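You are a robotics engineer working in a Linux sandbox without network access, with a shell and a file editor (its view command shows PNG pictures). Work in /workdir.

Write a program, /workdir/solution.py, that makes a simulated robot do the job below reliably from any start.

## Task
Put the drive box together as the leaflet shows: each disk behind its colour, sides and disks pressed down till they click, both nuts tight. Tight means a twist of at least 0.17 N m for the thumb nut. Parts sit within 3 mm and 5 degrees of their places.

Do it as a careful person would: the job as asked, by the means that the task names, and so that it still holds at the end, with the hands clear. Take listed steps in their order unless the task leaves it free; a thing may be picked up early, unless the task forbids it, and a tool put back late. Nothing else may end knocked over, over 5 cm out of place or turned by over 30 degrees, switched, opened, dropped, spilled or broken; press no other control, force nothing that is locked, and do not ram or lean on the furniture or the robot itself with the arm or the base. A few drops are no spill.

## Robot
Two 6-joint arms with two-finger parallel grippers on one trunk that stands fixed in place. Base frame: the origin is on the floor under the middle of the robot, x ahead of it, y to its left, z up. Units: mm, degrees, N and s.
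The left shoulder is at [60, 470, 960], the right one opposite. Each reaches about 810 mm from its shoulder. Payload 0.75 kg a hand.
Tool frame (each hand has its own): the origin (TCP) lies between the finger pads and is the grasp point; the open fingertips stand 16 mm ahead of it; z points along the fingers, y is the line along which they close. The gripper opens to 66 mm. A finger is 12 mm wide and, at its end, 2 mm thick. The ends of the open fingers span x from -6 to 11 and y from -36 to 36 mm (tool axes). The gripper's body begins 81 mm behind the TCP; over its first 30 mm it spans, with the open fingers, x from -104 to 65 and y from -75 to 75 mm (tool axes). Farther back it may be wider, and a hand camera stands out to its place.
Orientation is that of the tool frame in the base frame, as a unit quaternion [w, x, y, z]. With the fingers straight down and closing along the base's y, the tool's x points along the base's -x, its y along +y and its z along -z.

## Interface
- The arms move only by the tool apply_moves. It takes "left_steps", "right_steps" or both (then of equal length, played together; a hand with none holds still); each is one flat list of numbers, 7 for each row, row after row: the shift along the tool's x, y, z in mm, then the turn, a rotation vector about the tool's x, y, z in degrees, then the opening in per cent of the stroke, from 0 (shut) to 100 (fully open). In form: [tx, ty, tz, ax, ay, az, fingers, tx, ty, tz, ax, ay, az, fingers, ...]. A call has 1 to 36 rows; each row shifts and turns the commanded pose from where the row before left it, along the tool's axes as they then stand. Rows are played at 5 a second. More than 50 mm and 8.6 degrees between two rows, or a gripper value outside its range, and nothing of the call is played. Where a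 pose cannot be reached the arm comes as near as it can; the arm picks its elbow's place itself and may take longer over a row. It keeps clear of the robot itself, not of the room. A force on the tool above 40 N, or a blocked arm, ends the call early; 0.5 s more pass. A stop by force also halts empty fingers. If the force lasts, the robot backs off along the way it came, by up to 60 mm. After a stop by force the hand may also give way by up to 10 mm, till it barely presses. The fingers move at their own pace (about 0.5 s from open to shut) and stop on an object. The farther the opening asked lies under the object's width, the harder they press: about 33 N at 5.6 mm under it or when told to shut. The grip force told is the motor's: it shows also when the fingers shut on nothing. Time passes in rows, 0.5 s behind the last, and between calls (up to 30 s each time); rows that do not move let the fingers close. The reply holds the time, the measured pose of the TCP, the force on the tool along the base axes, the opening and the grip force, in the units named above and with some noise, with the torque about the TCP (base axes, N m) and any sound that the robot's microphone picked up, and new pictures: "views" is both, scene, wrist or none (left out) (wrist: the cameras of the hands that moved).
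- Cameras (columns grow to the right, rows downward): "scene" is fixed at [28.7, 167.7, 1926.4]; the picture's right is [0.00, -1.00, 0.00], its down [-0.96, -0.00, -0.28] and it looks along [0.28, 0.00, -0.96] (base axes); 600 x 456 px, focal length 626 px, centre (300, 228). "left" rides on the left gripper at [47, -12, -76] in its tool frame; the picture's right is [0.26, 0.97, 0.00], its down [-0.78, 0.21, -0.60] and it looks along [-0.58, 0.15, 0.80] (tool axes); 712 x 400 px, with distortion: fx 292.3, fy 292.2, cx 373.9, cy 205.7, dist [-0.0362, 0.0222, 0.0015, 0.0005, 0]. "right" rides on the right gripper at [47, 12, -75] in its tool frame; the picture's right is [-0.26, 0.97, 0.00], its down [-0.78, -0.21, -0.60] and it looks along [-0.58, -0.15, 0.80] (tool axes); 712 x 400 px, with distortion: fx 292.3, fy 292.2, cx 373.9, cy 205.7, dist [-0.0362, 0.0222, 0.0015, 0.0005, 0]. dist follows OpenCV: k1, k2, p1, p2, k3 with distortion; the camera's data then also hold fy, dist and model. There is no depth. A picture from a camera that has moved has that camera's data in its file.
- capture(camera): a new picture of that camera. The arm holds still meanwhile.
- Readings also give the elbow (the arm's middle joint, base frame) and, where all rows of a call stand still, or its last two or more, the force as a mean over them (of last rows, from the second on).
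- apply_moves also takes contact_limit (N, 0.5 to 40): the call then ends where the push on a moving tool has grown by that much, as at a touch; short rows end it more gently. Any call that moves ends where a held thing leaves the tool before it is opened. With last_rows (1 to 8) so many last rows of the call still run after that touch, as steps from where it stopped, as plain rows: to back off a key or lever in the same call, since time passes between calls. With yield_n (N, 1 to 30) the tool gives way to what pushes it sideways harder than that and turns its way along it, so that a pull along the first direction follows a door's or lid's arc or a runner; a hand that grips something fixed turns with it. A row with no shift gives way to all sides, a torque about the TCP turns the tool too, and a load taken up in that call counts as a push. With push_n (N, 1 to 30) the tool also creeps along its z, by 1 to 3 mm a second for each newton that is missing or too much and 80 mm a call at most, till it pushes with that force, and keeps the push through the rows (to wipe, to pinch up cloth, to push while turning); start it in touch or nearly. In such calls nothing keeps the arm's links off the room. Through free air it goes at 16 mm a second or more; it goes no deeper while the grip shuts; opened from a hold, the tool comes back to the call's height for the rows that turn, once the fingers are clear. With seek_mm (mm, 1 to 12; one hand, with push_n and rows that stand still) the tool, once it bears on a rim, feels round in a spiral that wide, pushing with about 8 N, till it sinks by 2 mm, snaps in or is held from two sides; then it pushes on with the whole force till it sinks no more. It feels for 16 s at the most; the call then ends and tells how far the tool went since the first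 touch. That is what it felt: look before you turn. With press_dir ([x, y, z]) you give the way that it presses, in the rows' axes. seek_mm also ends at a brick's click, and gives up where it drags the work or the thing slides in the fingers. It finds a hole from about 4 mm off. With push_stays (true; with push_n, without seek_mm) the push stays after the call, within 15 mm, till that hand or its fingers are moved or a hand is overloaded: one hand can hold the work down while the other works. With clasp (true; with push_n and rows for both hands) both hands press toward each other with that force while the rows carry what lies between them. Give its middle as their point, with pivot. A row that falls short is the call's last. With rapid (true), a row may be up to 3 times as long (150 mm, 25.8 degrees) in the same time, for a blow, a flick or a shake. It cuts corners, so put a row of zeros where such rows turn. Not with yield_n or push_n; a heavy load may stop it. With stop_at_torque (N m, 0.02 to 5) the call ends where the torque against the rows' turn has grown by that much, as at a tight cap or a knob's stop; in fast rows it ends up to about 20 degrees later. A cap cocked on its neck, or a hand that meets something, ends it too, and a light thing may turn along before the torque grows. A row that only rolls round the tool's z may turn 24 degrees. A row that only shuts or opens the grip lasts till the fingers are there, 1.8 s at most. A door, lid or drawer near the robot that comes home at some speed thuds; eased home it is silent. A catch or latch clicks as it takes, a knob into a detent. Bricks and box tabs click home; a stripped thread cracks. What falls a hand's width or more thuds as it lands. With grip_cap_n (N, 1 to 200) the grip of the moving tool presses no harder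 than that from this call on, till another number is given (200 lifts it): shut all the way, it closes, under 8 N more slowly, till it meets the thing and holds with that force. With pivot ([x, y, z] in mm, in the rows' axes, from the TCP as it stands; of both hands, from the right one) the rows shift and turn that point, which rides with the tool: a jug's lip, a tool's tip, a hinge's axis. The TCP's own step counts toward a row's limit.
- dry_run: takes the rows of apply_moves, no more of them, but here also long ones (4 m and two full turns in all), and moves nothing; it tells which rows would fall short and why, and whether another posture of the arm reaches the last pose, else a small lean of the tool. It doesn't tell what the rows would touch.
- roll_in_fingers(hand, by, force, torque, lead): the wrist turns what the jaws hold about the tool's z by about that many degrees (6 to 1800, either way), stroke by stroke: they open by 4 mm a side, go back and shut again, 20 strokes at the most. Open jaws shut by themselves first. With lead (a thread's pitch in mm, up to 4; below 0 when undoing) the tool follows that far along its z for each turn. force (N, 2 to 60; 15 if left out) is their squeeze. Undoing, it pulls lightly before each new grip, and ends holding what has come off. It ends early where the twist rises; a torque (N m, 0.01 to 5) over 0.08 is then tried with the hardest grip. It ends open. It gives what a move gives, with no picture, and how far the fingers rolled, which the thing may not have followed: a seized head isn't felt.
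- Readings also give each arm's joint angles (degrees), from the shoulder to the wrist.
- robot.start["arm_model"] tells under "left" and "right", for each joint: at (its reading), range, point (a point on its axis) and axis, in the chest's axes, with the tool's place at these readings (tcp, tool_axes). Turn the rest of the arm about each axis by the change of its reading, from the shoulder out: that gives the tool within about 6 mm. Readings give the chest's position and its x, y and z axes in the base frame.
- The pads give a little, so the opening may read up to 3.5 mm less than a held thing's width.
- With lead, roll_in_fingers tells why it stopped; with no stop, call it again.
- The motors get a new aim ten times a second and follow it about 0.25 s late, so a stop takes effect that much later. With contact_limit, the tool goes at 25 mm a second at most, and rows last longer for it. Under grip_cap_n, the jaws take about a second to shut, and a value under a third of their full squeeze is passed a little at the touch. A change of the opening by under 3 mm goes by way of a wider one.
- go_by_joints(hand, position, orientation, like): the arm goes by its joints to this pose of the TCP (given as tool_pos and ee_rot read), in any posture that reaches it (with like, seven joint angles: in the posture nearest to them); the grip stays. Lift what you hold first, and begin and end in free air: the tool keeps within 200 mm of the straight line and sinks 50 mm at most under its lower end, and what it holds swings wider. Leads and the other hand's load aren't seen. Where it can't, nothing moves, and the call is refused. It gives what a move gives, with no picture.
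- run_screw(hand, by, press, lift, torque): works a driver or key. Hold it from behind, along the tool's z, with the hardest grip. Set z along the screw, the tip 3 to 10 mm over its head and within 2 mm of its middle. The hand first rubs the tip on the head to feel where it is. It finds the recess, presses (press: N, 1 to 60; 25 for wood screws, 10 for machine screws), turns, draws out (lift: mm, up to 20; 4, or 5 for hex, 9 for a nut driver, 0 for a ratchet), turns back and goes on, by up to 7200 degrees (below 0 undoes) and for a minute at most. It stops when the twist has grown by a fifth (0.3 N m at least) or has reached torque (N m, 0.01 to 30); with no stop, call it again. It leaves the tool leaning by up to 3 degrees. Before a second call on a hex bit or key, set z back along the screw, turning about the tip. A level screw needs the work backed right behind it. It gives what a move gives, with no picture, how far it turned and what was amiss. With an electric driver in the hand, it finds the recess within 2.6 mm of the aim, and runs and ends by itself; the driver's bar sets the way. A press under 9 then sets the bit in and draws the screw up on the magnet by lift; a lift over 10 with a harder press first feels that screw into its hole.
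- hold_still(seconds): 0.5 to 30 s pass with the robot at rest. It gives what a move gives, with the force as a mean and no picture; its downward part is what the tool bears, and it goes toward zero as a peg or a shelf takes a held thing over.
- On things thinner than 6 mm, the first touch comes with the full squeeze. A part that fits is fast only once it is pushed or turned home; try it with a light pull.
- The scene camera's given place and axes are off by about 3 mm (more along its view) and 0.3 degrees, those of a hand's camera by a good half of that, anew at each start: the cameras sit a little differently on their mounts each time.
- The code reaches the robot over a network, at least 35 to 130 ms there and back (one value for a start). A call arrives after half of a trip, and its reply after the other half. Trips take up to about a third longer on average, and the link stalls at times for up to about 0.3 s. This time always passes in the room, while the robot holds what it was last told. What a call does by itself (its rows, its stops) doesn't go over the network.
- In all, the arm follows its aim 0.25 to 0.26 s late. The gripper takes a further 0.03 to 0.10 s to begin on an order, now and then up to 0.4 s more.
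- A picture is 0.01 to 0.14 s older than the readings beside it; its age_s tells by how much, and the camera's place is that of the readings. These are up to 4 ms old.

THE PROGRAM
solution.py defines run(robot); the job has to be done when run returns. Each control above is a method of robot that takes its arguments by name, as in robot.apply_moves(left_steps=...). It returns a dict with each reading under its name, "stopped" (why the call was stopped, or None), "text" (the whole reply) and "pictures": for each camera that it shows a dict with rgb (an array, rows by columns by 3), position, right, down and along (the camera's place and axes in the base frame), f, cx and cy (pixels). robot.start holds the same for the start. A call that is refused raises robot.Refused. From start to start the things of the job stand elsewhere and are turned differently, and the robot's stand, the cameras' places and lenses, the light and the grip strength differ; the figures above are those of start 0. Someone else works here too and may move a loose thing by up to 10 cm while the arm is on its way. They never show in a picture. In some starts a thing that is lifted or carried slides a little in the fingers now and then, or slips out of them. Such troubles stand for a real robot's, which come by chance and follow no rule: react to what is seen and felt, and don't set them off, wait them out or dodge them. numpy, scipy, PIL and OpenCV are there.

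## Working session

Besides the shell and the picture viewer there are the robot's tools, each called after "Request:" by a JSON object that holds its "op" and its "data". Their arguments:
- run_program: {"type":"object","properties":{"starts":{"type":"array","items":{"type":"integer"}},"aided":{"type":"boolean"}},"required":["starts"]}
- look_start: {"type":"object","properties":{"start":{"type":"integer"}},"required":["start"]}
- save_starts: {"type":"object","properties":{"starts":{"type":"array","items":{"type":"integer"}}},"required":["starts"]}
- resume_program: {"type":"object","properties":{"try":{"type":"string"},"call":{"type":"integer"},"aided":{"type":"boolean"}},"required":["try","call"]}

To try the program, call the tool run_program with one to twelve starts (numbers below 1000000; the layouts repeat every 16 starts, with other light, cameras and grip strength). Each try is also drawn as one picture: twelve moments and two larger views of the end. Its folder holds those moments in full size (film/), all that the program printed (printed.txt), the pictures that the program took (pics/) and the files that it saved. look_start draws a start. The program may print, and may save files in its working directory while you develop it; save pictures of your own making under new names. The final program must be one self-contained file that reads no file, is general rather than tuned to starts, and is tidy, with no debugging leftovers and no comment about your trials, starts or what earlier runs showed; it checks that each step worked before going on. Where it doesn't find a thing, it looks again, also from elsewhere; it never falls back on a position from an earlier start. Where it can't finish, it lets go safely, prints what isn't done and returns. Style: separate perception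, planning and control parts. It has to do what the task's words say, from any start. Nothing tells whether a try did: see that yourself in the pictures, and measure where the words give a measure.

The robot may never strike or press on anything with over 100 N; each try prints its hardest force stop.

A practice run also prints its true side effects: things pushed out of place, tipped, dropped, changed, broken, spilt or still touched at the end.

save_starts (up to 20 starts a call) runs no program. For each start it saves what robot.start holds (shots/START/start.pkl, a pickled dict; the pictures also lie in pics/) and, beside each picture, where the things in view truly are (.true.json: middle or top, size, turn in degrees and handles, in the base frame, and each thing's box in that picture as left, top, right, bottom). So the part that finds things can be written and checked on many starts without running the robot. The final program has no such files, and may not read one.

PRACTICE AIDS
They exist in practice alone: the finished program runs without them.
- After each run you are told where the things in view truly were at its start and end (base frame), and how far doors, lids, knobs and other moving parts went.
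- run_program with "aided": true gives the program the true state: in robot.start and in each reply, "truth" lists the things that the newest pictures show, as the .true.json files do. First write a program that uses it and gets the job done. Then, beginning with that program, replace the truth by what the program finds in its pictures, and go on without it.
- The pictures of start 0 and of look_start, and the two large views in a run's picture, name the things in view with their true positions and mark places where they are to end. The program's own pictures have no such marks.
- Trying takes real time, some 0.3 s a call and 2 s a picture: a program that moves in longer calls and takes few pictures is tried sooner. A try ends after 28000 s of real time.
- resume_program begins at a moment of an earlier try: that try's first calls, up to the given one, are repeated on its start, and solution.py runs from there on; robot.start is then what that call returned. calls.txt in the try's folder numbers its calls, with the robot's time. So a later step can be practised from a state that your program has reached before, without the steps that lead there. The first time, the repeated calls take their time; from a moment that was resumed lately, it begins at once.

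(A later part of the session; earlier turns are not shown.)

```bash
cd /workdir && cat src/e_plan.py
```

```text
# =====================================================================================================
# Planning: grips, viewpoints and free ways
# =====================================================================================================

JOINT_LIMITS = np.array([(-120, 120), (-70, 66), (26, 165), (-168, 168), (18, 121), (-168, 168)])
SIGHT_LINE = {'left': np.array([-0.36, 0.12, 0.925]), 'right': np.array([-0.36, -0.12, 0.925])}
PAD = np.array([3.4, 0, 10])
FINGERTIP, TIP_HALF_WIDTH = np.array([3.4, 0, 16]), 4.9
WIDE_GAP, NARROW_GAP, LIFT, HOVER, LARGEST_DROP = 14.0, 4.0, 50.0, 14.0, 12
LEAST_HAND_GAP, GOOD_HAND_GAP, HANDOVER_COST = 9.0, 16.0, 75
FREE_SPOTS = [(-135, y) for y in (-60, -100, -140, -180, 0, 100)] + [(0, 280), (-50, 280)]
STAND_OFF = shift(z=-50)
ASIDE = {'left': shift(-22, 0, -45) @ turn(y=20), 'right': shift(12, 0, -55)}  # before and after a handover
KEEP_OUT = Shape([  # the ground, and the room behind and right of the board, where other things stand
    *GROUND,
    Solid([(x, y, z) for y in (-600, 260) for x, z in ((150, 0), (285, 270), (450, 270), (450, 0))], 'table'),
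    block((-200, 450), (-700, -385), (0, 120), 'table')])


class Trouble(Exception):
    """A step did not work."""


def slack(joints):
    """Degrees by which the joints stay within their limits."""
    return min((joints - JOINT_LIMITS[:, 0]).min(), (JOINT_LIMITS[:, 1] - joints).min())


def looking(side, target, distance, yaw=0.0, pitch=0.0, roll=0.0):
    """Tool pose from which the hand's camera sees the target between the open fingers."""
    return aimed(target, yaw, pitch, roll) @ pose(-CAMERA_MOUNT[side][:3, 3] - distance * SIGHT_LINE[side])


def sweep(start, end):
    """A bound on how far any point of the hand moves between two joint poses."""
    return np.abs(end - start) @ (9, 9, 7, 3, 5, 2)


def raised(joints, mm):
    """The posture with the tool higher by so much; where that is out of reach, the tool also swings ahead."""
    tool, across = shift(z=mm) @ arm_chain(joints)[2], rot(z=joints[0])[:, 1]
    for swing in range(60):
        higher = arm_joints(pose(tool[:3, 3], rot(*-swing * across) @ tool[:3, :3]))
        if slack(higher) > 0 and np.abs(higher - joints).max() < 90:
            return higher
    return joints


def ways_up(joints):
    by_shoulder = [np.clip(joints + np.array([0, -1, 0, 0, 0.7, 0]) * degrees, *JOINT_LIMITS.T) for degrees in (12, 25)]
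    return [raised(joints, mm) for mm in (40, 80, 120, 170)] + by_shoulder


def parked(side):
    return arm_joints(aimed((250, 60 if side == 'left' else 0, 70)))


class Grip:
    """A way to hold a part: the tool's pose in the part's frame, and the part's thickness there."""

    def __init__(self, pad, width, yaw=0.0, pitch=0.0, roll=0.0, cost=0.0):
        self.tool = aimed(pad, yaw, pitch, roll) @ pose(-PAD)
        self.pad, self.width, self.pitch, self.cost = np.array(pad, float), width, pitch, cost + abs(pitch)


def top_grips(part):
    """The grips from above by which a part can be taken and put in, the best first."""
    pitches = range(-10, 66, 5)
    _, half, top = part.shape.high
    if part.kind == 'backplane':
        grips = [Grip((-2, -6, 9.5 + pitch / 15), 8, 0, pitch) for pitch in (0, 10, 20)]
    elif part.kind == 'panel':
        grips = [Grip((part.top[0], y, top - 13), 7.2, -90, pitch, cost=y) for y in (15, 41) for pitch in pitches]
    elif part.kind == 'lid':
        grips = [Grip((0, 0, 11.5 + pitch / 15), 15, -90, pitch) for pitch in range(0, 31, 5)]
    elif part.kind == 'nut':
        grips = [Grip((0, 0, 8.6 + pitch / 15 - pitch ** 2 / 1500), 2 * NUT_RADIUS, 0, pitch) for pitch in range(0, 41, 4)]
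    elif part.name == 'controller':
        grips = [Grip((x, -4, top - 5), 10, 0, pitch, cost=x) for x in (-17, 17) for pitch in pitches]
    else:
        grips = [Grip((x, 0, top - 9), 2 * half, 0, pitch, cost=abs(x)) for x in (0, 12, -12, -24) for pitch in pitches]
    return sorted(grips, key=lambda grip: grip.cost)


def edge_grips(part):
    """Grips on the near edge of a disk or card, which leave its top free for the other hand."""
    _, half, top = part.shape.high
    return [Grip((x, 0, top - below), 2 * half, 0, pitch) for pitch in range(30, 96, 5)
            for x, below in ((-26, 28), (-24, 12), (-26, 45)) if part.slotted]


def over_seat(part, height):
    """The tool's pose when it holds a part so high over its seat."""
    return shift(z=height) @ part.seat @ inv(part.pose)


def hand_at(tool, width):
    return [(HAND, tool)] + [(shape, tool @ place) for shape, place in fingers_at(width)]


def hand_gap(one, other):
    """The distance between two hands at these tool poses."""
    hands = hand_at(one, 20), hand_at(other, 20)
    clouds = [np.vstack([apply(place, shape.sparse) for shape, place in hand]) for hand in hands]
    return min(shape.distance(apply(inv(place), cloud)) for hand, cloud in zip(hands, clouds[::-1]) for shape, place in hand)


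def cheapest_first(options):
    """Sorts (cost, thing) pairs, and leaves out those of infinite cost."""
    return sorted((option for option in options if option[0] < np.inf), key=lambda option: option[0])


def beside(tool, options):
    """Those of the (cost, grip) options that leave room for another hand at this pose, the best first."""
    gaps = [min(hand_gap(tool, grip.tool), GOOD_HAND_GAP) for _, grip in options]
    return cheapest_first((cost - 20 * room, grip) for room, (cost, grip) in zip(gaps, options) if room > LEAST_HAND_GAP)


class Room:
    """What one arm has to keep clear of, as things stand."""

    def __init__(self, world, side, ignore=None, alone=False):
        self.calibration, self.side = world.calibration, side
        parts = [part for part in world.things(but=ignore) if part.kind != 'fixture']
        self.load = [(part.shape, part.pose) for part in parts if part.hand == side]
        self.bodies, self.points = [], np.vstack([apply(each.pose, each.shape.sparse) for each in (world.board, world.base)])
        self.add([(part.shape, world.place(part)) for part in parts if part.hand != side])
        self.add([] if alone else world.bodies(OTHER[side]))

    def add(self, bodies):
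        self.bodies += bodies
        self.points = np.vstack([self.points] + [apply(place, shape.sparse) for shape, place in bodies])

    def clearance(self, joints, width):
        """The least distance of the arm and its load from anything, up to 60 mm."""
        moving = self.calibration.bodies(self.side, joints, width)
        moving += [(shape, moving[1][1] @ place) for shape, place in self.load]
        corners = np.vstack([apply(place, shape.corners) for shape, place in moving])
        distances = [shape.distance(apply(inv(place), self.points)) for shape, place in moving]
        distances += [shape.distance(apply(inv(place), corners)) for shape, place in self.bodies]
        return min(*distances, KEEP_OUT.distance(corners))

    def free_leg(self, start, end, width, needed):
        """Whether the arm keeps the clearance that the function `needed` asks for between two joint poses."""
        length, share = max(sweep(start, end), 1), 0.0
        while share < 1:
            joints = start + share * (end - start)
            room = self.clearance(joints, width)
            if room < needed(joints):
                return False
            share += max(room - 4, 10) / length
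        return True

    def route(self, start, goal, width):
        """Joint poses that lead to the goal without touching anything, where need be over the top; or None."""
        ends = [(arm_chain(joints)[2], self.clearance(joints, width)) for joints in (start, goal)]
        for margin in (18.0, 9.0):
            def needed(joints, margin=margin):
                return min(margin, *(there - 2 + 0.15 * gap(tool, arm_chain(joints)[2])[0] for tool, there in ends))

            if self.free_leg(start, goal, width, needed):
                return [goal]
            ups, downs = ([end] + [top for top in ways_up(end) if self.free_leg(end, top, width, needed)]
                          for end in (start, goal))
            ways = [[up, down] for up in ups for down in downs] + [[ups[-1], parked(self.side), downs[-1]]]
            for way in sorted(ways, key=lambda way: sum(map(sweep, [start, *way], [*way, goal]))):
                if all(self.free_leg(*leg, width, needed) for leg in zip(way, way[1:])):
                    return [stop for stop in way if stop is not start and stop is not goal] + [goal]
        return None


class Planner:
    def __init__(self, world):
        self.world, self.calibration = world, world.calibration

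    def reaches(self, side, *tools):
        return all(slack(self.calibration.joints(side, tool)) > 0 for tool in tools)

    def bearing(self, side, point):
        """The direction from a shoulder to a point, as a yaw."""
        x, y, _ = np.asarray(point) - self.calibration.shoulder(side)[:3, 3]
        return np.degrees(np.arctan2(y, x))

    def can_work(self, side, part, tool, width, heights):
        """Whether the hand reaches these heights over a pose, and clears all but the part at the first."""
        tools = [shift(z=height) @ tool for height in heights]
        if not self.reaches(side, *tools):
            return False
        room = Room(self.world, side, ignore=part, alone=True)
        return room.clearance(self.calibration.joints(side, tools[0]), width) > 2

    def nearer_hand(self, point):
        return min(SIDES, key=lambda side: np.linalg.norm(self.calibration.shoulder(side)[:3, 3] - point))

    def likenesses(self, side, part):
        """The poses in which a part would look just as it does, the handiest for this arm first."""
        place = part.pose[:3, 3]
        bearing = self.bearing(side, place)
        if part.kind == 'nut':
            return [pose(place, rot(z=bearing + more)) for more in (0, 25, -25, 50, -50, 90)]
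        if part.kind == 'lid':
            return sorted((part.pose, part.pose @ turn(z=180)), key=lambda each: abs(wrap(heading(each) - 90 - bearing)))
        return [part.pose]

    def taking(self, side, part, grip):
        """The pose of a part, or of its likeness, at which a hand can take it by this grip; None if it can't."""
        for place in self.likenesses(side, part):
            tool = place @ grip.tool
            if (apply(tool, HAND.corners)[:, 2].min() > NUT_HEIGHT + 6
                    and self.can_work(side, part, tool, grip.width + WIDE_GAP, (0, LIFT))
                    and self.can_work(side, part, tool, grip.width, (0,))
                    and self.can_work(side, part, tool @ STAND_OFF, STROKE, (0,))):
                return place
        return None

    def can_take(self, side, part, grip):
        return self.taking(side, part, grip) is not None

    def drop(self, side, part, tool, width):
        """How far over its seat a hand with this pose on the part has to let go of it; infinite if it can't."""
        for height in range(0, LARGEST_DROP + 1, 2):
            if self.can_work(side, part, part.seat @ tool, width + NARROW_GAP, (height, part.rim + HOVER)):
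                return height
        return np.inf

    def placing_grips(self, side, part):
        """The grips by which this hand can put a part in, each with its cost, the best first."""
        costs = [(grip.cost + 5 * self.drop(side, part, grip.tool, grip.width), grip) for grip in top_grips(part)]
        return cheapest_first(costs)

    def taking_over(self, side, part):
        """The grips by which this hand may take a part over, each with its cost. The left hand prefers those that
        let it put the part in; failing these it holds the part while the right hand takes a better grip."""
        if side == 'right':
            return [(4 * abs(grip.pitch - 85) + grip.pad[2], grip) for grip in edge_grips(part)]
        stopgaps = [(1000 + grip.cost, grip) for grip in top_grips(part) if grip.pitch <= 0 < grip.pad[0]]
        return self.placing_grips(side, part) + stopgaps

    def first_grip(self, part):
        """The hand and the grip for taking a part up: one that can also put it in, or else hand it over well."""
        direct = cheapest_first((cost, (side, grip)) for side in SIDES for cost, grip in self.placing_grips(side, part)
                                if self.can_take(side, part, grip))
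        if direct and direct[0][0] < HANDOVER_COST:
            return direct[0][1]
        options = self.taking_over('left', part)
        indirect = cheapest_first((cost, ('right', grip)) for grip in edge_grips(part)
                                  if self.can_take('right', part, grip) for cost, _ in beside(grip.tool, options)[:1])
        return (indirect + direct)[0][1] if indirect + direct else None

    def any_grip(self, part):
        """A hand and a grip by which a part can at least be moved to a better place."""
        for side, grip in itertools.product(SIDES, top_grips(part)):
            if self.can_take(side, part, grip):
                return side, grip
        raise Trouble(f'the {part.name} is out of reach')

    def resting_place(self, part):
        """Where the hand that holds a part can set it down: in its rack, or on a free stretch of the board."""
        side, room = part.hand, Room(self.world, part.hand, alone=True)
        ahead = heading(inv(part.pose)) + 180
        places = [pose((x, y, 0), rot(z=self.bearing(side, (x, y, 0)) - ahead + more))
                  for more in (0, 30, -30, 60, -60) for x, y in FREE_SPOTS]
        rack = self.world.rack(part)
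        for place in [rack] * (rack is not None) + places:
            low, clear, high = (shift(z=height) @ place @ inv(part.pose) for height in (0, 10, LIFT))
            if self.reaches(side, low, high) and (
                    place is rack or room.clearance(self.calibration.joints(side, clear), STROKE) > 8):
                return place
        raise Trouble(f'there is no place to set the {part.name} down')

    def pressing(self, part):
        """A hand, and its pose when its shut fingertips rest on top of a seated part."""
        top = apply(part.seat, part.top)
        side = self.nearer_hand(top)
        for pitch in range(0, 45, 5):
            tool = aimed(top, 0, pitch) @ pose(-FINGERTIP)
            if self.reaches(side, tool, shift(z=40) @ tool):
                return side, shift(z=TIP_HALF_WIDTH * np.sin(np.radians(pitch))) @ tool
        raise Trouble(f'the top of the {part.name} is out of reach')

    def turning(self, nut):
        """The hand and the grip for turning a nut on its stud, and the yaws at which a stroke begins and ends."""
        side = self.nearer_hand(nut.seat[:3, 3])
        middle = self.bearing(side, nut.seat[:3, 3])

        def stroke(grip):
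            def easy(yaw):
                tool = pose(nut.seat[:3, 3], rot(z=yaw)) @ shift(z=nut.rim / 2) @ grip.tool
                return slack(self.calibration.joints(side, tool)) > 6

            return [[middle, *itertools.takewhile(easy, middle + sense * np.arange(0, 141, 5))][-1] for sense in (1, -1)]

        grips = [Grip((-2.6 * (pitch == 0), 0, 10.5), 2 * NUT_RADIUS, 0, pitch) for pitch in range(0, 41, 4)]
        grip = max(grips, key=lambda grip: np.ptp(stroke(grip)) - 1.5 * grip.pitch)
        return side, grip, *stroke(grip)

    def meeting(self, part, grip):
        """A pose of a held part at which the other hand can take it by this grip, or None."""
        holds = {part.hand: inv(part.pose), OTHER[part.hand]: grip.tool}
        rooms = {side: Room(self.world, side, alone=True) for side in SIDES}

        def joints(place, side):
            return [self.calibration.joints(side, place @ holds[side] @ way) for way in (np.eye(4), ASIDE[side])]

        def ease(place):
            return min(slack(each) for side in SIDES for each in joints(place, side))

        to_board, top = inv(self.calibration.board()), shift(z=-part.shape.high[2])
        for height in (270, 300, 340):
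            places = [to_board @ pose((x, y, USUAL_BOARD_HEIGHT + height), rot(z=yaw) @ rot(y=tilt)) @ top
                      for x, y, yaw, tilt in itertools.product((300, 340), (-20, 30), (55, 70, 85), (0, 15, 30))]
            for place in sorted(places, key=ease, reverse=True)[:6]:
                if ease(place) > 3 and all(rooms[side].clearance(each, STROKE) > 20
                                           for side in SIDES for each in joints(place, side)):
                    return place
        return None

    def viewpoints(self, side, target, distance, yaw, pitch, avoid=()):
        """Joint poses from which a hand's camera sees the target, nearest to the wished view first."""
        room = Room(self.world, side)
        room.add(list(avoid))
        changes = itertools.product((0, 40, 80, 140, 220, 320), (0, -15, 15, -30, 30, -50, 50), (0, -12, 12, 24, 40))
        for more, swing, tilt in sorted(changes, key=lambda c: c[0] / 3 + abs(c[1]) + abs(c[2])):
            joints = self.calibration.joints(side, looking(side, target, distance + more, yaw + swing, pitch + tilt))
            if slack(joints) > 0 and room.clearance(joints, STROKE) > 25:
                yield joints


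CALIBRATION_VIEWS = {  # target, distance, yaw and pitch
    'right': (((0, -200, 40), 320, 10, 15), ((0, -150, 30), 260, 70, 5), ((0, -60, 30), 280, 80, 40),
              ((-20, -220, 40), 220, 10, 35)),
    'left': (((0, 60, 20), 340, 0, 0), ((0, 40, 20), 270, -80, 15), ((0, 130, 30), 280, 40, 0),
             ((0, -100, 30), 280, -45, 30))}
```

```bash
cd /workdir && cat src/g_skills.py
```

```text
# =====================================================================================================
# Control, part 2: getting about and looking
# =====================================================================================================

LOOKOUTS = [(0, 330, 0), (-120, 330, 0), (100, 400, 0), (-130, 120, 0), (100, 0, 0), (-130, -40, 0), (0, -250, 0),
            (-130, -330, 0), (-130, -200, 0)]


class Scout:
    """Moves both arms through free air, and looks with their cameras."""

    def __init__(self, robot):
        self.world = World()
        self.planner = Planner(self.world)
        self.link = Link(robot, self.world)
        self.arms = {side: Arm(self.link, side) for side in SIDES}

    def travel(self, arm, joints):
        """Takes an arm to these joint readings by a free way. The other arm makes way if it is idle."""
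        other, width = self.arms[OTHER[arm.side]], max(arm.width, arm.opening)
        room, empty = Room(self.world, arm.side), Room(self.world, arm.side, alone=True)
        way = room.route(arm.joints, joints, width)
        crowded = not way or room.clearance(joints, width) < min(18, empty.clearance(joints, width))
        if crowded and not self.world.load(other.side) and not self.is_parked(other):
            self.take_way(other, Room(self.world, other.side).route(other.joints, parked(other.side), STROKE))
            way = Room(self.world, arm.side).route(arm.joints, joints, width)
        self.take_way(arm, way)

    def take_way(self, arm, way):
        if not way:
            raise Trouble(f'there is no free way for the {arm.side} arm')
        for stop in way:
            arm.swing(stop, rest=2 * (stop is way[-1]))
        if hand_gap(arm.tool, self.world.tool(OTHER[arm.side])) > 55:
            arm.anchor()
        arm.learn()

    @staticmethod
    def is_parked(arm):
        return np.abs(arm.joints - parked(arm.side)).max() < 5

    def park(self, *arms):
        for arm in arms or self.arms.values():
            if not self.is_parked(arm):
                self.travel(arm, parked(arm.side))

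    def look(self, arm):
        return self.world.see(arm.side, self.link.picture(arm.side))

    def take_viewpoint(self, arm, *wish, avoid=()):
        """Brings a hand's camera near to a wished view. Tells whether it could."""
        arm.opening = STROKE
        for joints in itertools.islice(self.planner.viewpoints(arm.side, *wish, avoid), 4):
            if Room(self.world, arm.side).route(arm.joints, joints, STROKE):
                self.travel(arm, joints)
                return True
        return False

    def sights(self, target, distance, angles=((0, 0),)):
        """Looks at a point with the nearer free hand, from each of these angles (swing and pitch)."""
        side = self.planner.nearer_hand(target)
        arm = self.arms[OTHER[side] if self.world.load(side) else side]
        self.park(self.arms[OTHER[arm.side]])
        for swing, pitch in angles:
            if self.take_viewpoint(arm, target, distance, self.planner.bearing(arm.side, target) + swing, pitch):
                yield self.look(arm)

    def get_ready(self):
        """Finds the board, and calibrates both arms by it."""
        found = self.world.find_board(self.link.picture('scene'))
        for arm in self.arms.values():
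            arm.anchor()
        for waist in (0, 30, -20):
            for arm in self.arms.values():
                arm.swing(parked(arm.side) + (waist, 0, 0, 0, 0, 0), rest=2)
            if found or self.world.find_board(self.link.picture('scene')):
                break
        else:
            raise Trouble('the job board is not to be seen')
        for side, wishes in CALIBRATION_VIEWS.items():
            self.park(self.arms[OTHER[side]])
            scores = []
            for wish in wishes:
                if self.take_viewpoint(self.arms[side], *wish):
                    picture = self.link.picture(side)
                    self.world.see_fingers(side, picture)
                    scores.append(self.world.see(side, picture).score)
            if np.count_nonzero(scores) < 2:
                raise Trouble(f'the {side} hand does not see the job board')

    def find_box(self):
        """Finds the box anew, since it may have been pushed along the board."""
        outside = [part for part in self.world.things(but=self.world.base) if not part.hand and not part.in_box]
        before = self.world.calibration.board()
        for part in outside:
            part.landmark = False
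        self.world.calibration.doubt_board(6)
        sights = list(self.sights((0, 0, 60), 280, ((0, 25), (35, 10))))
        for part in outside:
            part.put(inv(self.world.calibration.board()) @ before @ part.pose, spread((1, 1, 0.1), (0.03, 0.03, 0.3)))
        for sight in sights:
            self.world.measure(self.world.board, sight)
        self.world.board.landmark = not self.world.of_kind('lid')[0].in_box

    def read_colours(self, read, target, angles):
        if not any(read(sight) for sight in self.sights(target, 220, angles)):
            raise Trouble('the colours cannot be told apart')

    def find(self, part):
        """Finds a part that no hand holds."""
        last = part.pose
        places = [place for place in (self.world.rack(part), part.seat) if last is not None and place is not None]
        for place in sorted(places, key=lambda place: gap(place, last)[0]):
            if gap(place, last)[0] < 150 and self.find_at(part, place):
                return
        part.put(None, part.doubt)
        if part.kind not in ('backplane', 'lid', 'nut') or not self.find_loose(part):
            raise Trouble(f'the {part.name} is nowhere that it could be taken from')

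    def find_at(self, part, place):
        part.put(place, spread((0.5, 0.5, 3), 1) if part.kind == 'nut' else spread((1.5, 1.5, 3), 3))
        return any(self.world.measure(part, sight) > 0.6
                   for sight in self.sights(apply(place, part.top), 200, ((0, 20), (30, 35))))

    def find_loose(self, part):
        """Looks from close by where the scene camera seems to show a part, and then all over the place."""
        twins = [other for other in self.world.of_kind(part.kind) if other is not part and not other.in_box]
        for twin in twins:
            twin.put(None, twin.doubt)
        self.park()
        guesses = self.world.guesses(part, self.world.overview(self.link.picture('scene')))
        targets = [place[:3, 3] for likeness, place in guesses[:4] if likeness > 1.0]
        for target in targets + LOOKOUTS[::1 if part.kind == 'lid' else -1]:
            for sight in self.sights(target, 260 if part.kind == 'lid' else 180):
                if self.world.spot(part, sight):
                    for twin in twins:
                        self.world.spot(twin, sight)
                    return True
        return False


# =====================================================================================================
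# Control, part 3: handling the parts
# =====================================================================================================

SEARCH = [(0, 0), (0, 0), (0.5, 0.3), (-0.5, -0.3), (0, 0), (0.3, -0.6), (-0.3, 0.6), (0, 0),
          (1, 0), (-1, 0), (0, 1), (0, -1)]
ENTRY_STEPS = {  # how far under its rim a part is sent, and how far it has to get
    'backplane': [(5, 2.5)], 'panel': [(8, 4)], 'disk': [(8, 4), (17, 11)], 'card': [(8, 4), (17, 11)],
    'lid': [(13, 10)], 'nut': [(5, 2.5)]}
PUSHES = (5, 10, 16, 22, 27)
GRASP_TOLERANCE = (1, 1, 1.5, 1, 1, 1)
SEATED = 2.0
SNUG, TIGHT, FIRM = 0.1, 0.23, 0.28  # twists as read, in N m; the last joint's friction adds about 0.04
MOST_TURNS, NUT_PUSH = 12, 6.0


class Spanner:
    """A hand that works round a nut on its stud, and leans on it lightly so that the box stays put."""

    def __init__(self, arm, nut, grip, first, last):
        self.arm, self.nut, self.grip = arm, nut, grip
        self.first, self.last, self.yaw = first, last, (first + last) / 2
        self.snug, self.borne = False, 0.0

    def tool(self, yaw, lift=0.0):
        """The tool's pose at this yaw. Along a stroke it draws the box back to where that stood."""
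        place = self.nut.pose[:3, 3]
        back = np.clip(1.3 * (self.nut.seat[:2, 3] - place[:2]), -7, 7) * (self.first - yaw) / (self.first - self.last)
        return pose(place + (*back, lift), rot(z=yaw)) @ self.grip.tool

    def turn_to(self, yaw, **options):
        yaws = np.linspace(self.yaw, yaw, int(abs(yaw - self.yaw) / 8) + 2)[1:]
        self.arm.follow([self.arm.joints_at(self.tool(each)) for each in yaws], slop=0.6, **options)
        self.yaw = yaw

    def grip_anew(self):
        """Swings back with open fingers, looks where the nut is, and shuts on it."""
        arm, nut = self.arm, self.nut
        self.turn_to(self.first, rest=2)
        arm.anchor()
        nut.doubt = spread((2, 2, 0.2), 0.1)
        arm.world.measure(nut, arm.world.glance(arm.side, arm.link.picture(arm.side)))
        arm.settle(self.tool(self.first), (0.9, 0.9, 1.5, 1.5, 1.5, 3), tries=3)
        arm.shut_on(nut, self.grip)

    def spin(self):
        """Turns the nut clockwise to the end of the stroke, or till it gets snug."""
        start, middle = self.yaw, (self.yaw + self.last) / 2
        try:
            self.turn_to(self.last, push=NUT_PUSH, stop_at_torque=SNUG)
            self.snug = self.arm.twist() > SNUG + 0.04
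        except Trouble:
            if 'torque' not in str(self.arm.link.reply['stopped']):
                raise
            self.snug, self.yaw = True, middle + wrap(heading(self.arm.tool @ inv(self.grip.tool)) - middle)
        sunk = min(THREAD_PITCH * (start - self.yaw) / 360, self.nut.pose[2, 3] - self.nut.seat[2, 3])
        self.nut.pose = shift(z=-sunk) @ self.nut.pose

    def stroke(self):
        """Turns the gripped nut, by small steps once it is snug. Tells whether it has got tight."""
        twists = []
        while self.yaw > self.last and len(twists) < 25:
            if not self.snug:
                self.spin()
                twists = []
                continue
            self.turn_to(self.yaw - 3, push=NUT_PUSH)
            twists.append(self.arm.twist())
            twist = sum(twists[-4:]) / 4
            self.borne, self.snug = max(self.borne, twist), len(twists) < 7 or twist > SNUG
            if self.borne > (FIRM if len(twists) < 20 else TIGHT):
                return True
        return False


class Fitter(Scout):
    """Takes parts up and puts them into the box."""

    def close_on(self, arm, part, grip):
        """Shuts the fingers on a part and notes how it sits in them."""
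        place = self.world.place(part)
        arm.shut_on(part, grip)
        x, _, z, _, swing, _ = to_step(inv(arm.tool @ pose(PAD)) @ place @ grip.tool @ pose(PAD))
        held = pose(PAD) @ from_step([x, 0, z, 0, swing, 0]) @ pose(-PAD) @ inv(grip.tool)
        part.put(held, seen_as(pose(-PAD) @ held, spread((0.5, 0.3, 0.5), (1, 0.5, 0.7))), arm.side)

    def take(self, part, side, grip):
        arm = self.arms[side]
        part.put(self.planner.taking(side, part, grip), part.doubt + spread(1, 1))
        arm.opening = STROKE
        self.travel(arm, arm.joints_at(part.pose @ grip.tool @ STAND_OFF))
        if self.world.measure(part, self.look(arm)) < World.GOOD_FIT:
            raise Trouble(f'the {part.name} is not where it was')
        arm.opening = grip.width + WIDE_GAP
        goal = part.pose @ grip.tool
        arm.glide(goal @ shift(z=-28))
        arm.learn()
        arm.glide(goal, 30)
        arm.settle(goal, GRASP_TOLERANCE)
        self.close_on(arm, part, grip)
        arm.glide(shift(z=LIFT) @ goal, 30)
        arm.learn()

    def set_down(self, part):
        """Puts a held part into its rack or onto the board."""
        arm, place = self.arms[part.hand], self.planner.resting_place(part)
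        tool = place @ inv(part.pose)
        self.travel(arm, arm.joints_at(shift(z=LIFT) @ tool))
        self.inspect(part)
        arm.glide(place @ inv(part.pose), 25)
        self.let_go(part, place, WIDE_GAP, LIFT)

    def let_go(self, part, place, room, rise):
        arm = self.arms[part.hand]
        away = shift(z=rise) @ place @ inv(part.pose)
        arm.open(arm.width + room)
        part.put(place, spread((0.7, 0.7, 0.5), 1))
        arm.glide(away, 40)

    def hand_over(self, part):
        """Passes a part to the other hand."""
        giver, taker = self.arms[part.hand], self.arms[OTHER[part.hand]]
        grips = beside(inv(part.pose), self.planner.taking_over(taker.side, part))
        place = self.planner.meeting(part, grips[0][1]) if grips else None
        if place is None:
            raise Trouble(f'the {part.name} cannot be handed over')
        grip = grips[0][1]
        self.travel(giver, giver.joints_at(place @ inv(part.pose)))
        taker.opening = STROKE
        self.travel(taker, taker.joints_at(self.world.place(part) @ grip.tool @ ASIDE[taker.side]))
        score = self.inspect(part)
        part.doubt = part.doubt + spread(1.5, 0.7)
        if max(score, self.world.measure(part, self.look(taker))) < World.FAIR_FIT:
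            raise Trouble(f'neither hand sees the {part.name}')
        goal = self.world.place(part) @ grip.tool
        taker.opening = grip.width + WIDE_GAP
        taker.glide(goal, 35)
        taker.settle(goal, GRASP_TOLERANCE)
        try:
            self.close_on(taker, part, grip)
        finally:
            free = self.arms[OTHER[part.hand]]
            free.open(grip.width + WIDE_GAP + 6)
            free.glide(free.tool @ ASIDE[free.side])

    def inspect(self, part, watcher=None):
        """Measures how a part sits in the fingers, by that hand's camera and by the watching hand's."""
        arm = self.arms[part.hand]
        down = np.r_[-arm.tool[2, :3] * (1, 0, 1), 0, 0, 0]
        slide = spread((1.2, 0.05, 1.2), (0.2, 3, 0.2)) + 4 ** 2 * np.outer(down, down)
        part.doubt = part.doubt + seen_as(pose(-PAD) @ part.pose, slide)
        sights = [self.look(each) for each in (watcher, arm) if each]
        return max(self.world.measure(part, sight) for sight in sights)

    def height(self, part):
        return (inv(part.seat) @ self.world.place(part))[2, 3]

    def fetch(self, part):
        """Takes a part up; if no hand could put it in from there, it is first moved to a handier place."""
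        if part.pose is None:
            self.find(part)
        if part.kind == 'nut':
            stud = part.seat[:3, 3]
            part.seat = pose(stud, rot(z=self.planner.bearing(self.planner.nearer_hand(stud), stud)))
        plan = self.planner.first_grip(part)
        if not plan:
            self.take(part, *self.planner.any_grip(part))
            self.set_down(part)
            plan = self.planner.first_grip(part)
        if not plan:
            raise Trouble(f'the {part.name} cannot be brought to its seat')
        self.take(part, *plan)

    def regrip(self, part):
        """Passes a part from hand to hand till one can put it in. Tells how far over its seat that one must let go."""
        for _ in range(5):
            drop = self.planner.drop(part.hand, part, inv(part.pose), self.arms[part.hand].width + 1)
            if drop < np.inf:
                return drop
            self.hand_over(part)
        raise Trouble(f'no grip on the {part.name} lets a hand put it in')

    def enter(self, part, watcher):
        """Gets the foot of a held part into its slot, or onto its studs. It is in if the hand can follow it down."""
        arm = self.arms[part.hand]
        tolerance = (0.45, 0.45, 1.6, 0.7, 0.7, 2) if part.kind == 'nut' else (0.6, 0.6, 1.8, 0.6, 0.6, 0.35)
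        for count, (x, y) in enumerate(SEARCH):
            arm.glide(over_seat(part, part.rim + (10 if count == 0 else 7)), 30)
            arm.learn()
            self.inspect(part, watcher)
            hover = shift(x, y) @ over_seat(part, part.rim + 3)
            arm.glide(hover, 20)
            arm.settle(hover, tolerance, part.pose[:3, 3], 6)
            for depth, enough in ENTRY_STEPS[part.kind]:
                arm.glide(shift(z=-3 - depth) @ hover, 12, rest=3)
                if self.height(part) > part.rim - enough:
                    break
            else:
                return
        raise Trouble(f'the {part.name} does not go in')

    def slide_down(self, part, lowest):
        """Lowers a held part along its slot, and checks on the way that nothing holds it back."""
        for height in np.linspace(self.height(part), lowest, 5)[1:]:
            self.arms[part.hand].glide(over_seat(part, height), 40)
            if self.height(part) > height + 7:
                raise Trouble(f'the {part.name} sticks in its slot')

    def put_in(self, part):
        """Lowers a held part into its seat and lets go. Tells whether it was felt to be down."""
        drop = self.regrip(part)
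        arm, watcher = self.arms[part.hand], self.arms[OTHER[part.hand]]
        self.travel(arm, raised(arm.joints_at(over_seat(part, part.rim + HOVER)), 22))
        view = apply(part.seat, (0, 0, part.rim + 15)), 280, 50 if arm.side == 'left' else -70, 30
        if part.kind == 'nut':
            view = view[0], 220, view[2], 48
        way_in = self.world.calibration.bodies(arm.side, arm.joints_at(over_seat(part, 0)), STROKE)
        self.take_viewpoint(watcher, *view, avoid=way_in)
        self.inspect(part, watcher)
        clicks = self.link.clicks
        self.enter(part, watcher)
        if part.slotted:
            self.slide_down(part, max(drop, 6))
        if part.kind == 'nut':
            self.let_go(part, shift(z=self.height(part)) @ part.seat, WIDE_GAP, 35)
            return False
        arm.glide(over_seat(part, drop), 15)
        if part.latches and not drop:
            self.push_home(arm, over_seat(part, 0), clicks, PUSHES)
        if part.kind == 'panel' and self.link.clicks <= clicks:
            self.inspect(part, watcher)
            if self.height(part) > part.rim / 2:
                raise Trouble(f'the {part.name} stands on its rail')
        down = self.height(part) < SEATED
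        self.let_go(part, part.seat, NARROW_GAP + 1, drop + 35)
        return down

    def push_home(self, arm, tool, clicks, pushes):
        """Pushes ever harder till one more latch has clicked. Tells how far over this pose the tool stayed."""
        for newtons in pushes:
            if self.link.clicks <= clicks:
                arm.push(tool, newtons)
        height = -arm.miss(tool, FINGERTIP)[2]
        arm.push(tool, 0)
        return height

    def press(self, part):
        """Presses a part down with the shut fingertips, and checks by their height that it is in its seat."""
        side, tool = self.planner.pressing(part)
        arm = self.arms[side]
        arm.opening = 0
        self.travel(arm, arm.joints_at(shift(z=30) @ tool))
        arm.glide(shift(z=11) @ tool, 30)
        arm.settle(shift(z=11) @ tool, (1, 1, 2, 2, 2, 2))
        height = self.push_home(arm, tool, self.link.clicks, PUSHES if part.latches else PUSHES[:1])
        arm.glide(shift(z=40) @ tool)
        if height > SEATED + 1:
            raise Trouble(f'the {part.name} stays {height:.0f} mm over its seat')

    def latch_all(self):
        """Presses the sides and disks in the box, the latest first, till each is known to have clicked."""
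        parts = [part for part in self.world.parts if part.latches and part.in_box]
        for part in parts[::-1]:
            if self.link.clicks < len(parts):
                self.press(part)
        if self.link.clicks < len(parts):
            print('A click was not heard, though all sides and disks have been pressed down.')
        self.link.clicks = len(parts)

    def screw_down(self, nut):
        """Turns a nut down its stud, stroke by stroke, till it is tight."""
        side, grip, first, last = self.planner.turning(nut)
        arm, middle = self.arms[side], (first + last) / 2
        spanner = Spanner(arm, nut, grip, first, last)
        self.park(self.arms[OTHER[side]])
        arm.opening = grip.width + WIDE_GAP
        self.travel(arm, arm.joints_at(spanner.tool(middle, 25)))
        arm.glide(spanner.tool(middle), 30)
        for _ in range(int(360 * MOST_TURNS / (first - last))):
            spanner.grip_anew()
            tight = spanner.stroke()
            arm.open(grip.width + WIDE_GAP)
            if tight:
                print(f'The {nut.name} has borne a twist read as {spanner.borne:.2f} N m.')
                spanner.turn_to(middle)
                arm.glide(spanner.tool(middle, 35), 40)
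                arm.anchor()
                nut.put(nut.seat, spread(0.3, 0.5))
                return
        raise Trouble(f'the {nut.name} does not get tight')

    def check_seat(self, part):
        """Looks how a part sits in the box. Only the flat parts show well enough to be judged by it."""
        exposed = part.kind in ('backplane', 'lid')
        if exposed:
            part.doubt = spread((1.5, 1.5, 3), 3)
        for arm in self.arms.values():
            if not self.is_parked(arm):
                arm.open(STROKE)
                self.world.measure(part, self.look(arm))
        if exposed and part.askew:
            raise Trouble(f'the {part.name} sits askew')
        part.landmark = True

    def install(self, part):
        """Brings a part from wherever it is to its seat, and makes sure that it is fast there."""
        if not part.hand and (not part.in_box or part.askew and not part.slotted and part.kind != 'nut'):
            self.fetch(part)
        down = self.put_in(part) if part.hand else False
        if part.kind == 'nut':
            self.screw_down(part)
            self.find_box()
        elif not part.latches and not down:
            self.press(part)
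        if part.kind not in ('lid', 'nut'):
            self.latch_all()
        self.check_seat(part)

    def get_clear(self):
        """After a mishap: notes whether a hand has lost its load, and lifts the hands out of the work."""
        for arm in self.arms.values():
            part = self.world.load(arm.side)
            if part:
                arm.open(0)
            if part and arm.width < 0.5:
                part.put(self.world.place(part), part.doubt)
            elif not part:
                arm.open(arm.width + NARROW_GAP)
            if part and part.hand and gap(self.world.place(part), shift(z=self.height(part)) @ part.seat)[0] < 15:
                arm.glide(shift(z=max(part.rim + HOVER - self.height(part), 0)) @ arm.tool, 30)
            elif not self.is_parked(arm) and arm.tool[2, 3] < LID_TOP + LIFT:
                arm.swing(raised(arm.joints, LIFT), rest=2)
```

```bash
cd /workdir && cat src/f_arm.py src/h_job.py; cat dev/rec.py dev/full.py
```

```text
# =====================================================================================================
# Control, part 1: moving a soft arm exactly
# =====================================================================================================

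class Link:
    """Passes calls to the robot and its readings to the world, and counts the latches that are heard to take."""

    def __init__(self, robot, world):
        self.robot, self.world, self.clicks = robot, world, 0
        self.reply = robot.start
        world.take_readings(robot.start)

    def call(self, name, **arguments):
        self.reply = getattr(self.robot, name)(**arguments)
        self.world.take_readings(self.reply)
        heard = str(self.reply.get('heard'))
        self.clicks += heard.count('snap') - heard.count('pop')
        return self.reply

    def picture(self, camera):
        return self.call('capture', camera=camera)['pictures'][camera]


class Arm:
    """One arm. Its joints come to rest off their aim, by sag and friction; the aims allow for that."""
    SAG = np.array([0, 0.16, 0.14, 0.55, 0.2, 0])
    FRICTION = np.array([0.11, 0.1, 0.22, 0.08, 0.14, 0.08])
    LOAD_FRICTION = np.array([0, 0.095, 0.03, 0.1, 0, 0])
    LEARNING = np.array([0.03, 0.12, 0.09, 0.05, 0.05, 0.03])
    STIFFNESS = np.array([2.0, 4.6, 4.0, 1.0, 1.0, 0.2])
    ROW_MM, ROW_DEGREES, CALL_ROWS = 48.0, 8.4, 36

    def __init__(self, link, side):
        self.link, self.world, self.side = link, link.world, side
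        self.sense = np.ones(6, int)
        self.more_sag, self.more_friction = np.zeros(6), np.zeros(6)
        self.opening = STROKE
        self.aim = self.joints - self.lag(self.joints, 0)

    @property
    def joints(self):
        return self.world.joints[self.side]

    @property
    def tool(self):
        return self.world.tool(self.side)

    @property
    def width(self):
        return self.world.width[self.side]

    def joints_at(self, tool):
        return self.world.calibration.joints(self.side, tool)

    def lag(self, joints, sense):
        """How far the joints rest from their aim after moving up (sense 1), down (-1) or not at all (0)."""
        torques = gravity_torques(joints)
        friction = self.FRICTION + self.LOAD_FRICTION * np.abs(torques) + self.more_friction
        return self.SAG * torques + self.more_sag - sense * friction

    def give(self, joints):
        """How far the aim has to lie beyond the joints for each newton that the fingertips push down with."""
        return -np.degrees(arm_levers(joints, FINGERTIP)[2]) / 1000 / self.STIFFNESS

    def learn(self):
        """Improves the model of the lag; to be called at rest after a move through free air."""
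        surprise = (self.joints - self.aim - self.lag(self.joints, self.sense)).clip(-0.6, 0.6) * np.abs(self.sense)
        self.more_sag += self.LEARNING * surprise
        self.more_friction -= self.LEARNING * surprise * self.sense

    def anchor(self):
        """Tells the arm its aim outright. Rows only tell it by how much to move, so that errors add up."""
        tool = pose(SHOULDER[self.side]) @ arm_chain(self.aim)[2]
        with contextlib.suppress(self.link.robot.Refused):
            self.link.call('go_by_joints', hand=self.side, position=tool[:3, 3].tolist(),
                           orientation=np.roll(Rotation.from_matrix(tool[:3, :3]).as_quat(), 1).tolist(),
                           like=np.insert(self.aim * JOINT_SIGNS[self.side], 2, 0).tolist())

    def _steps(self, start, end):
        step = to_step(inv(arm_chain(start)[2]) @ arm_chain(end)[2])
        if np.linalg.norm(step[:3]) < self.ROW_MM and np.linalg.norm(step[3:]) < self.ROW_DEGREES:
            return [step]
        return self._steps(start, (start + end) / 2) + self._steps((start + end) / 2, end)

    def play(self, aims, rest=0, **options):
        """Sends joint aims as rows, and then so many rows of rest."""
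        steps = [step for start, end in zip([self.aim, *aims], aims) for step in self._steps(start, end)]
        rows = [[*step, 100 * self.opening / STROKE] for step in steps + [np.zeros(6)] * rest]
        for first in range(0, len(rows), self.CALL_ROWS):
            options[self.side + '_steps'] = np.ravel(rows[first:first + self.CALL_ROWS]).tolist()
            reply = self.link.call('apply_moves', **options)
            if reply['stopped'] or 'out of reach' in reply['text']:
                self.aim = self.joints - self.lag(self.joints, 0)
                raise Trouble(f'the {self.side} arm was stopped: {reply["stopped"] or "out of reach"}')
        if len(aims):
            self.aim = aims[-1]

    def follow(self, path, rest=0, slop=0.08, push=0.0, **options):
        """Takes the joints through the readings in `path`, one a row, pushing down with so many newtons.
        Friction is made up for only in the joints that move by more than `slop` degrees."""
        aims, last_seen, self.sense = [], self.joints, np.zeros(6)
        for joints in path:
            moved = np.abs(joints - last_seen) > slop
            self.sense = np.where(moved, np.sign(joints - last_seen), self.sense)
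            last_seen = np.where(moved, joints, last_seen)
            aims.append(joints - self.lag(joints, self.sense) + push * self.give(joints))
        self.play(aims, rest, **options)

    def swing(self, goal, rest=0):
        """Goes to these joint readings, evenly in all joints."""
        mm, degrees = gap(arm_chain(self.joints)[2], arm_chain(goal)[2])
        rows = int(max(mm / 28, degrees / 5.5, np.abs(goal - self.joints).max() / 7)) + 2
        self.follow(self.joints + np.outer(eased(rows), goal - self.joints), rest)

    def glide(self, goal, speed=60.0, rest=2):
        """Takes the tool to a pose along a straight line."""
        start = self.tool
        mm, degrees = gap(start, goal)
        rows = int(5 * max(mm, 3 * degrees) / speed) + 1
        self.follow([self.joints_at(between(start, goal, share)) for share in eased(rows)], rest)

    def miss(self, goal, point):
        """Shift and turn, along the board's axes, that take a point of the tool to where it is at the goal."""
        tool = self.tool
        return np.r_[apply(goal, point) - apply(tool, point), rotvec(goal @ inv(tool))]

    def settle(self, goal, tolerance, point=PAD, tries=5):
        """Nudges the joints till the point is within the tolerance (three in mm, three in degrees) of its goal."""
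        for _ in range(tries):
            miss = self.miss(goal, point) / tolerance
            if np.abs(miss).max() < 1:
                break
            axes = self.world.calibration.shoulder(self.side)[:3, :3]
            levers = np.kron(np.eye(2), axes) @ arm_levers(self.joints, point) / np.array(tolerance)[:, None]
            for used in ([0, 4], [0, 3, 4, 5], [0, 1, 3, 4, 5], [0, 1, 2, 3, 4, 5]):
                nudge = np.zeros(6)
                nudge[used] = np.linalg.lstsq(levers[:, used], miss, rcond=None)[0]
                if np.abs(miss - levers @ nudge).max() < 0.7:
                    break
            self.sense = np.sign(nudge) * (np.abs(levers * nudge).max(0) > 0.4)
            self.play([self.joints + nudge - self.lag(self.joints, self.sense)], rest=2)
            self.learn()

    def push(self, tool, newtons):
        """Presses straight down on something that the tool touches at this pose."""
        joints = self.joints_at(tool)
        self.sense = np.array([0, 1, 0, 0, 0, 0])
        aim = joints - self.lag(joints, self.sense) + newtons * self.give(joints)
        self.play([self.aim + share * (aim - self.aim) for share in (0.4, 0.7, 1)], rest=2)

    def open(self, mm):
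        self.opening = float(np.clip(mm, 0, STROKE))
        self.play([], rest=2)

    def shut_on(self, part, grip):
        """Shuts the fingers, and checks by their opening that they have the part."""
        self.open(0)
        if not max(grip.width - 4.5, 0.3) < self.width < grip.width + 2:
            self.open(grip.width + WIDE_GAP)
            raise Trouble(f'the fingers missed the {part.name}')

    def twist(self):
        """The torque (N m) about the vertical that the last joint bears against a clockwise turn."""
        axis = arm_chain(self.joints)[2][:3, 2]
        return float(np.dot(self.link.reply[self.side + '_moment'], axis) / axis[2])


def eased(rows):
    """Shares of a way, one a row, that begin and end gently."""
    speeds = np.minimum(np.minimum(np.arange(1, rows + 1), np.arange(rows, 0, -1)), 3.0)
    return np.cumsum(speeds) / speeds.sum()


# =====================================================================================================
# The job
# =====================================================================================================

TRIES = 5


def install_with_retries(fitter, part):
    for attempt in range(TRIES):
        try:
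            if attempt:
                fitter.get_clear()
                if not part.hand:
                    fitter.find(part)
            fitter.install(part)
            return
        except Trouble as trouble:
            print(f'{part.name}, try {attempt + 1}: {trouble}')
    raise Trouble(f'the {part.name} could not be put in')


def assemble(fitter, done):
    world = fitter.world
    fitter.get_ready()
    fitter.read_colours(world.read_disks, (80, np.mean(DISK_RACKS), DISK_HEIGHT), ((0, 10), (30, 25), (-20, 0)))
    front = world.of_kind('panel')[1]
    while len(done) < len(world.parts):
        part = world.parts[len(done)]
        install_with_retries(fitter, part)
        done.append(part)
        if part is front:
            fitter.read_colours(world.read_swatches, apply(front.seat, (0, np.mean(BAYS), SWATCH_Z)),
                                ((25, 45), (0, 55), (45, 30)))


def stand_down(fitter):
    """Sets down what is still held, and takes both hands away from the work."""
    for part in fitter.world.parts:
        if part.hand:
            fitter.set_down(part)
    fitter.park()


def run(robot):
    fitter, done = Fitter(robot), []
    steps = [stand_down]
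    try:
        assemble(fitter, done)
        print('The drive box is put together.')
    except (Trouble, robot.Refused) as trouble:
        print(f'Stopped: {trouble}.')
        print('Not done:', ', '.join(part.name for part in fitter.world.parts if part not in done))
        steps.insert(0, Fitter.get_clear)
    for step in steps:
        try:
            step(fitter)
        except (Trouble, robot.Refused) as trouble:
            print(f'While taking the hands away: {trouble}.')


import pickle,time,os,traceback
np.set_printoptions(precision=2,suppress=True,linewidth=200)
LOG=[];ARMS={}
_call=Link.call
def _rec(self,name,**a):
    r=_call(self,name,**a);d=dict(r);d['call']=name;d['args']={k:v for k,v in a.items() if 'steps' not in k};LOG.append(d);return r
Link.call=_rec
_play=Arm.play
def _p(self,aims,rest=0,**o):
    r=_play(self,aims,rest,**o);LOG[-1].update(side=self.side,aim=self.aim.copy(),q=self.joints.copy(),sense=self.sense.copy(),tool=self.tool,tag=TAG[0]);return r
Arm.play=_p
TAG=['']
FITS=[];VERB=[True]
def say(*a):
    s=' '.join(str(x) for x in a).replace(', ',' ');open('trace.txt','a').write(f'[{len(LOG)-1+BASE[0]}] '+s+'\n')
BASE=[0]
_fit=Fit.__init__
def _f(self,view,group,frame,cov,hiders=()):
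    _fit(self,view,group,frame,cov,hiders)
    if self.count>=12: FITS.append(dict(call=view.call,cam=view.cam,n=len(group),points=apply(self.frame@inv(self._last),self.outline.points),found=self.found,score=self.score,frame=self.frame))
Fit.__init__=_f
_ref=Fit._refine
def _r(self,*a): self._last=self.frame;_ref(self,*a)
Fit._refine=_r
_view=View.__init__
def _v(self,p):
    _view(self,p);self.call,self.cam=next(((i+BASE[0],c) for i in range(len(LOG)-1,-1,-1) for c,x in LOG[i].get('pictures',{}).items() if x is p),(-1,''))
View.__init__=_v
_see=World.see
def _s(self,side,*a,**k):
    T=self.tool(side);S=_see(self,side,*a,**k);say('see',side,round(S.score,2),to_step(inv(T)@self.tool(side))[:3].round(1).tolist());return S
World.see=_s
_BT=[np.eye(4)]
def BT(sight):
    for t in LOG[sight.view.call-BASE[0]].get('truth',[]):
        if t['name']=='drive box base': _BT[0]=pose((*t['centre'][:2],752),rot(z=wrap(t['yaw']+90,180)))
    return _BT[0]
_meas=World.measure
def _m(self,part,sight,*a,**k):
    T=part.pose;r=_meas(self,part,sight,*a,**k)
    try:
        est=apply(BT(sight)@self.place(part),(part.shape.low*(1,1,0)+part.shape.high)/2)
        tr=sorted([(np.round(t['centre']-est,1).tolist(),t['tilt']) for t in LOG[sight.view.call-BASE[0]].get('truth',[]) if part.name.split()[-1 if 'nut' in part.name else 0] in t['name'] and 'job' not in t['name']],key=lambda t:np.linalg.norm(t[0]))
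        say('measure',part.name,sight.camera[0],sight.view.call,round(r,2),FITS[-1]['found'].size,'step',to_step(inv(T)@part.pose).round(1).tolist(),'off',to_step(inv(part.seat)@self.place(part)).round(1).tolist(),*tr[:1])
    except Exception as e: say('dbg',repr(e))
    return r
World.measure=_m
_call2=Link.call
def _c(self,name,**a):
    q0=dict(self.world.joints)
    try: r=_call2(self,name,**a)
    except self.robot.Refused as e: LOG.append({'call':name,'refused':str(e)});say('NOTE refused',name,e);raise
    if name=='go_by_joints' and abs(self.world.joints[a['hand']]-q0[a['hand']]).max()>1.2: say('NOTE anchor',(self.world.joints[a['hand']]-q0[a['hand']]).round(1).tolist())
    if r.get('heard'): say('SOUND',r['heard'])
    if r['stopped']: say('STOPPED',r['stopped'])
    if 'out of reach' in r['text']: say('REACH')
    for s in SIDES:
        if s+'_steps' in a:
            held=[p for p in self.world.parts if p.hand==s];T=self.world.tool(s)
            say(' mv',s[0],*([to_step(inv(p.seat)@self.world.place(p)).round(1).tolist() for p in held] or ['tip',apply(T,FINGERTIP).round(1).tolist()]),'w',r[s+'_width'],'F',np.round(r[s+'_contact_force']).astype(int).tolist(),'Mz',r[s+'_moment'][2],'tw',round(float(np.dot(r[s+'_moment'],T[:3,2])/T[2,2]),2),'g',r[s+'_grip_force'])
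    return r
Link.call=_c
def checkpoint(c,name):
    r=c.link.robot;rep=c.link.reply;c.link.robot=c.link.reply=None
    st=dict(call=len(LOG)-1+BASE[0],cal=c.world.calibration.__dict__,clicks=c.link.clicks,parts={p.name:{k:v for k,v in p.__dict__.items() if k!='shape'} for p in c.world.parts},arms={s:{k:v for k,v in a.__dict__.items() if k not in('link','world')} for s,a in c.arms.items()})
    c.link.robot=r;c.link.reply=rep;pickle.dump(st,open(f'cp_{st["call"]}.pkl','wb'));say('CHECKPOINT',name,max(l.get('time_s',0) for l in LOG),c.world.calibration.state[:4])
def restore(c,path):
    st=pickle.load(open(path,'rb'));BASE[0]=st['call'];c.world.calibration.__dict__.update(st['cal'])
    c.link.clicks=st.get('clicks',6);c.world.parts[2].shape=panel_shape(1,'white',DISK_COLOURS)
    for p,(n,d) in zip(c.world.parts,st['parts'].items()):
        p.__dict__.update({k:v for k,v in d.items() if k in('pose','doubt','hand','landmark','name','rack') or k=='seat' and p.kind=='nut'})
        if p.kind=='disk': p.shape=disk_shape(n.split()[0])
    for s,d in st['arms'].items(): c.arms[s].__dict__.update(d)
def finish():
    for l in LOG:
        for p in l.get('pictures',{}).values(): p['png']=cv2.imencode('.png',np.asarray(p.pop('rgb'),np.uint8))[1]
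    pickle.dump([{}]*BASE[0]+LOG,open('log.pkl','wb'));pickle.dump(FITS,open('fits.pkl','wb'))

_run=run;_iwr=install_with_retries;_print=print
def print(*a): say('TROUBLE',*a);_print(*a)
def install_with_retries(c,p):
    _iwr(c,p);checkpoint(c,p.name+' in')
def run(robot):
    LOG.append(dict(robot.start))
    try: _run(robot)
    except Exception: traceback.print_exc()
    finally: finish()
```

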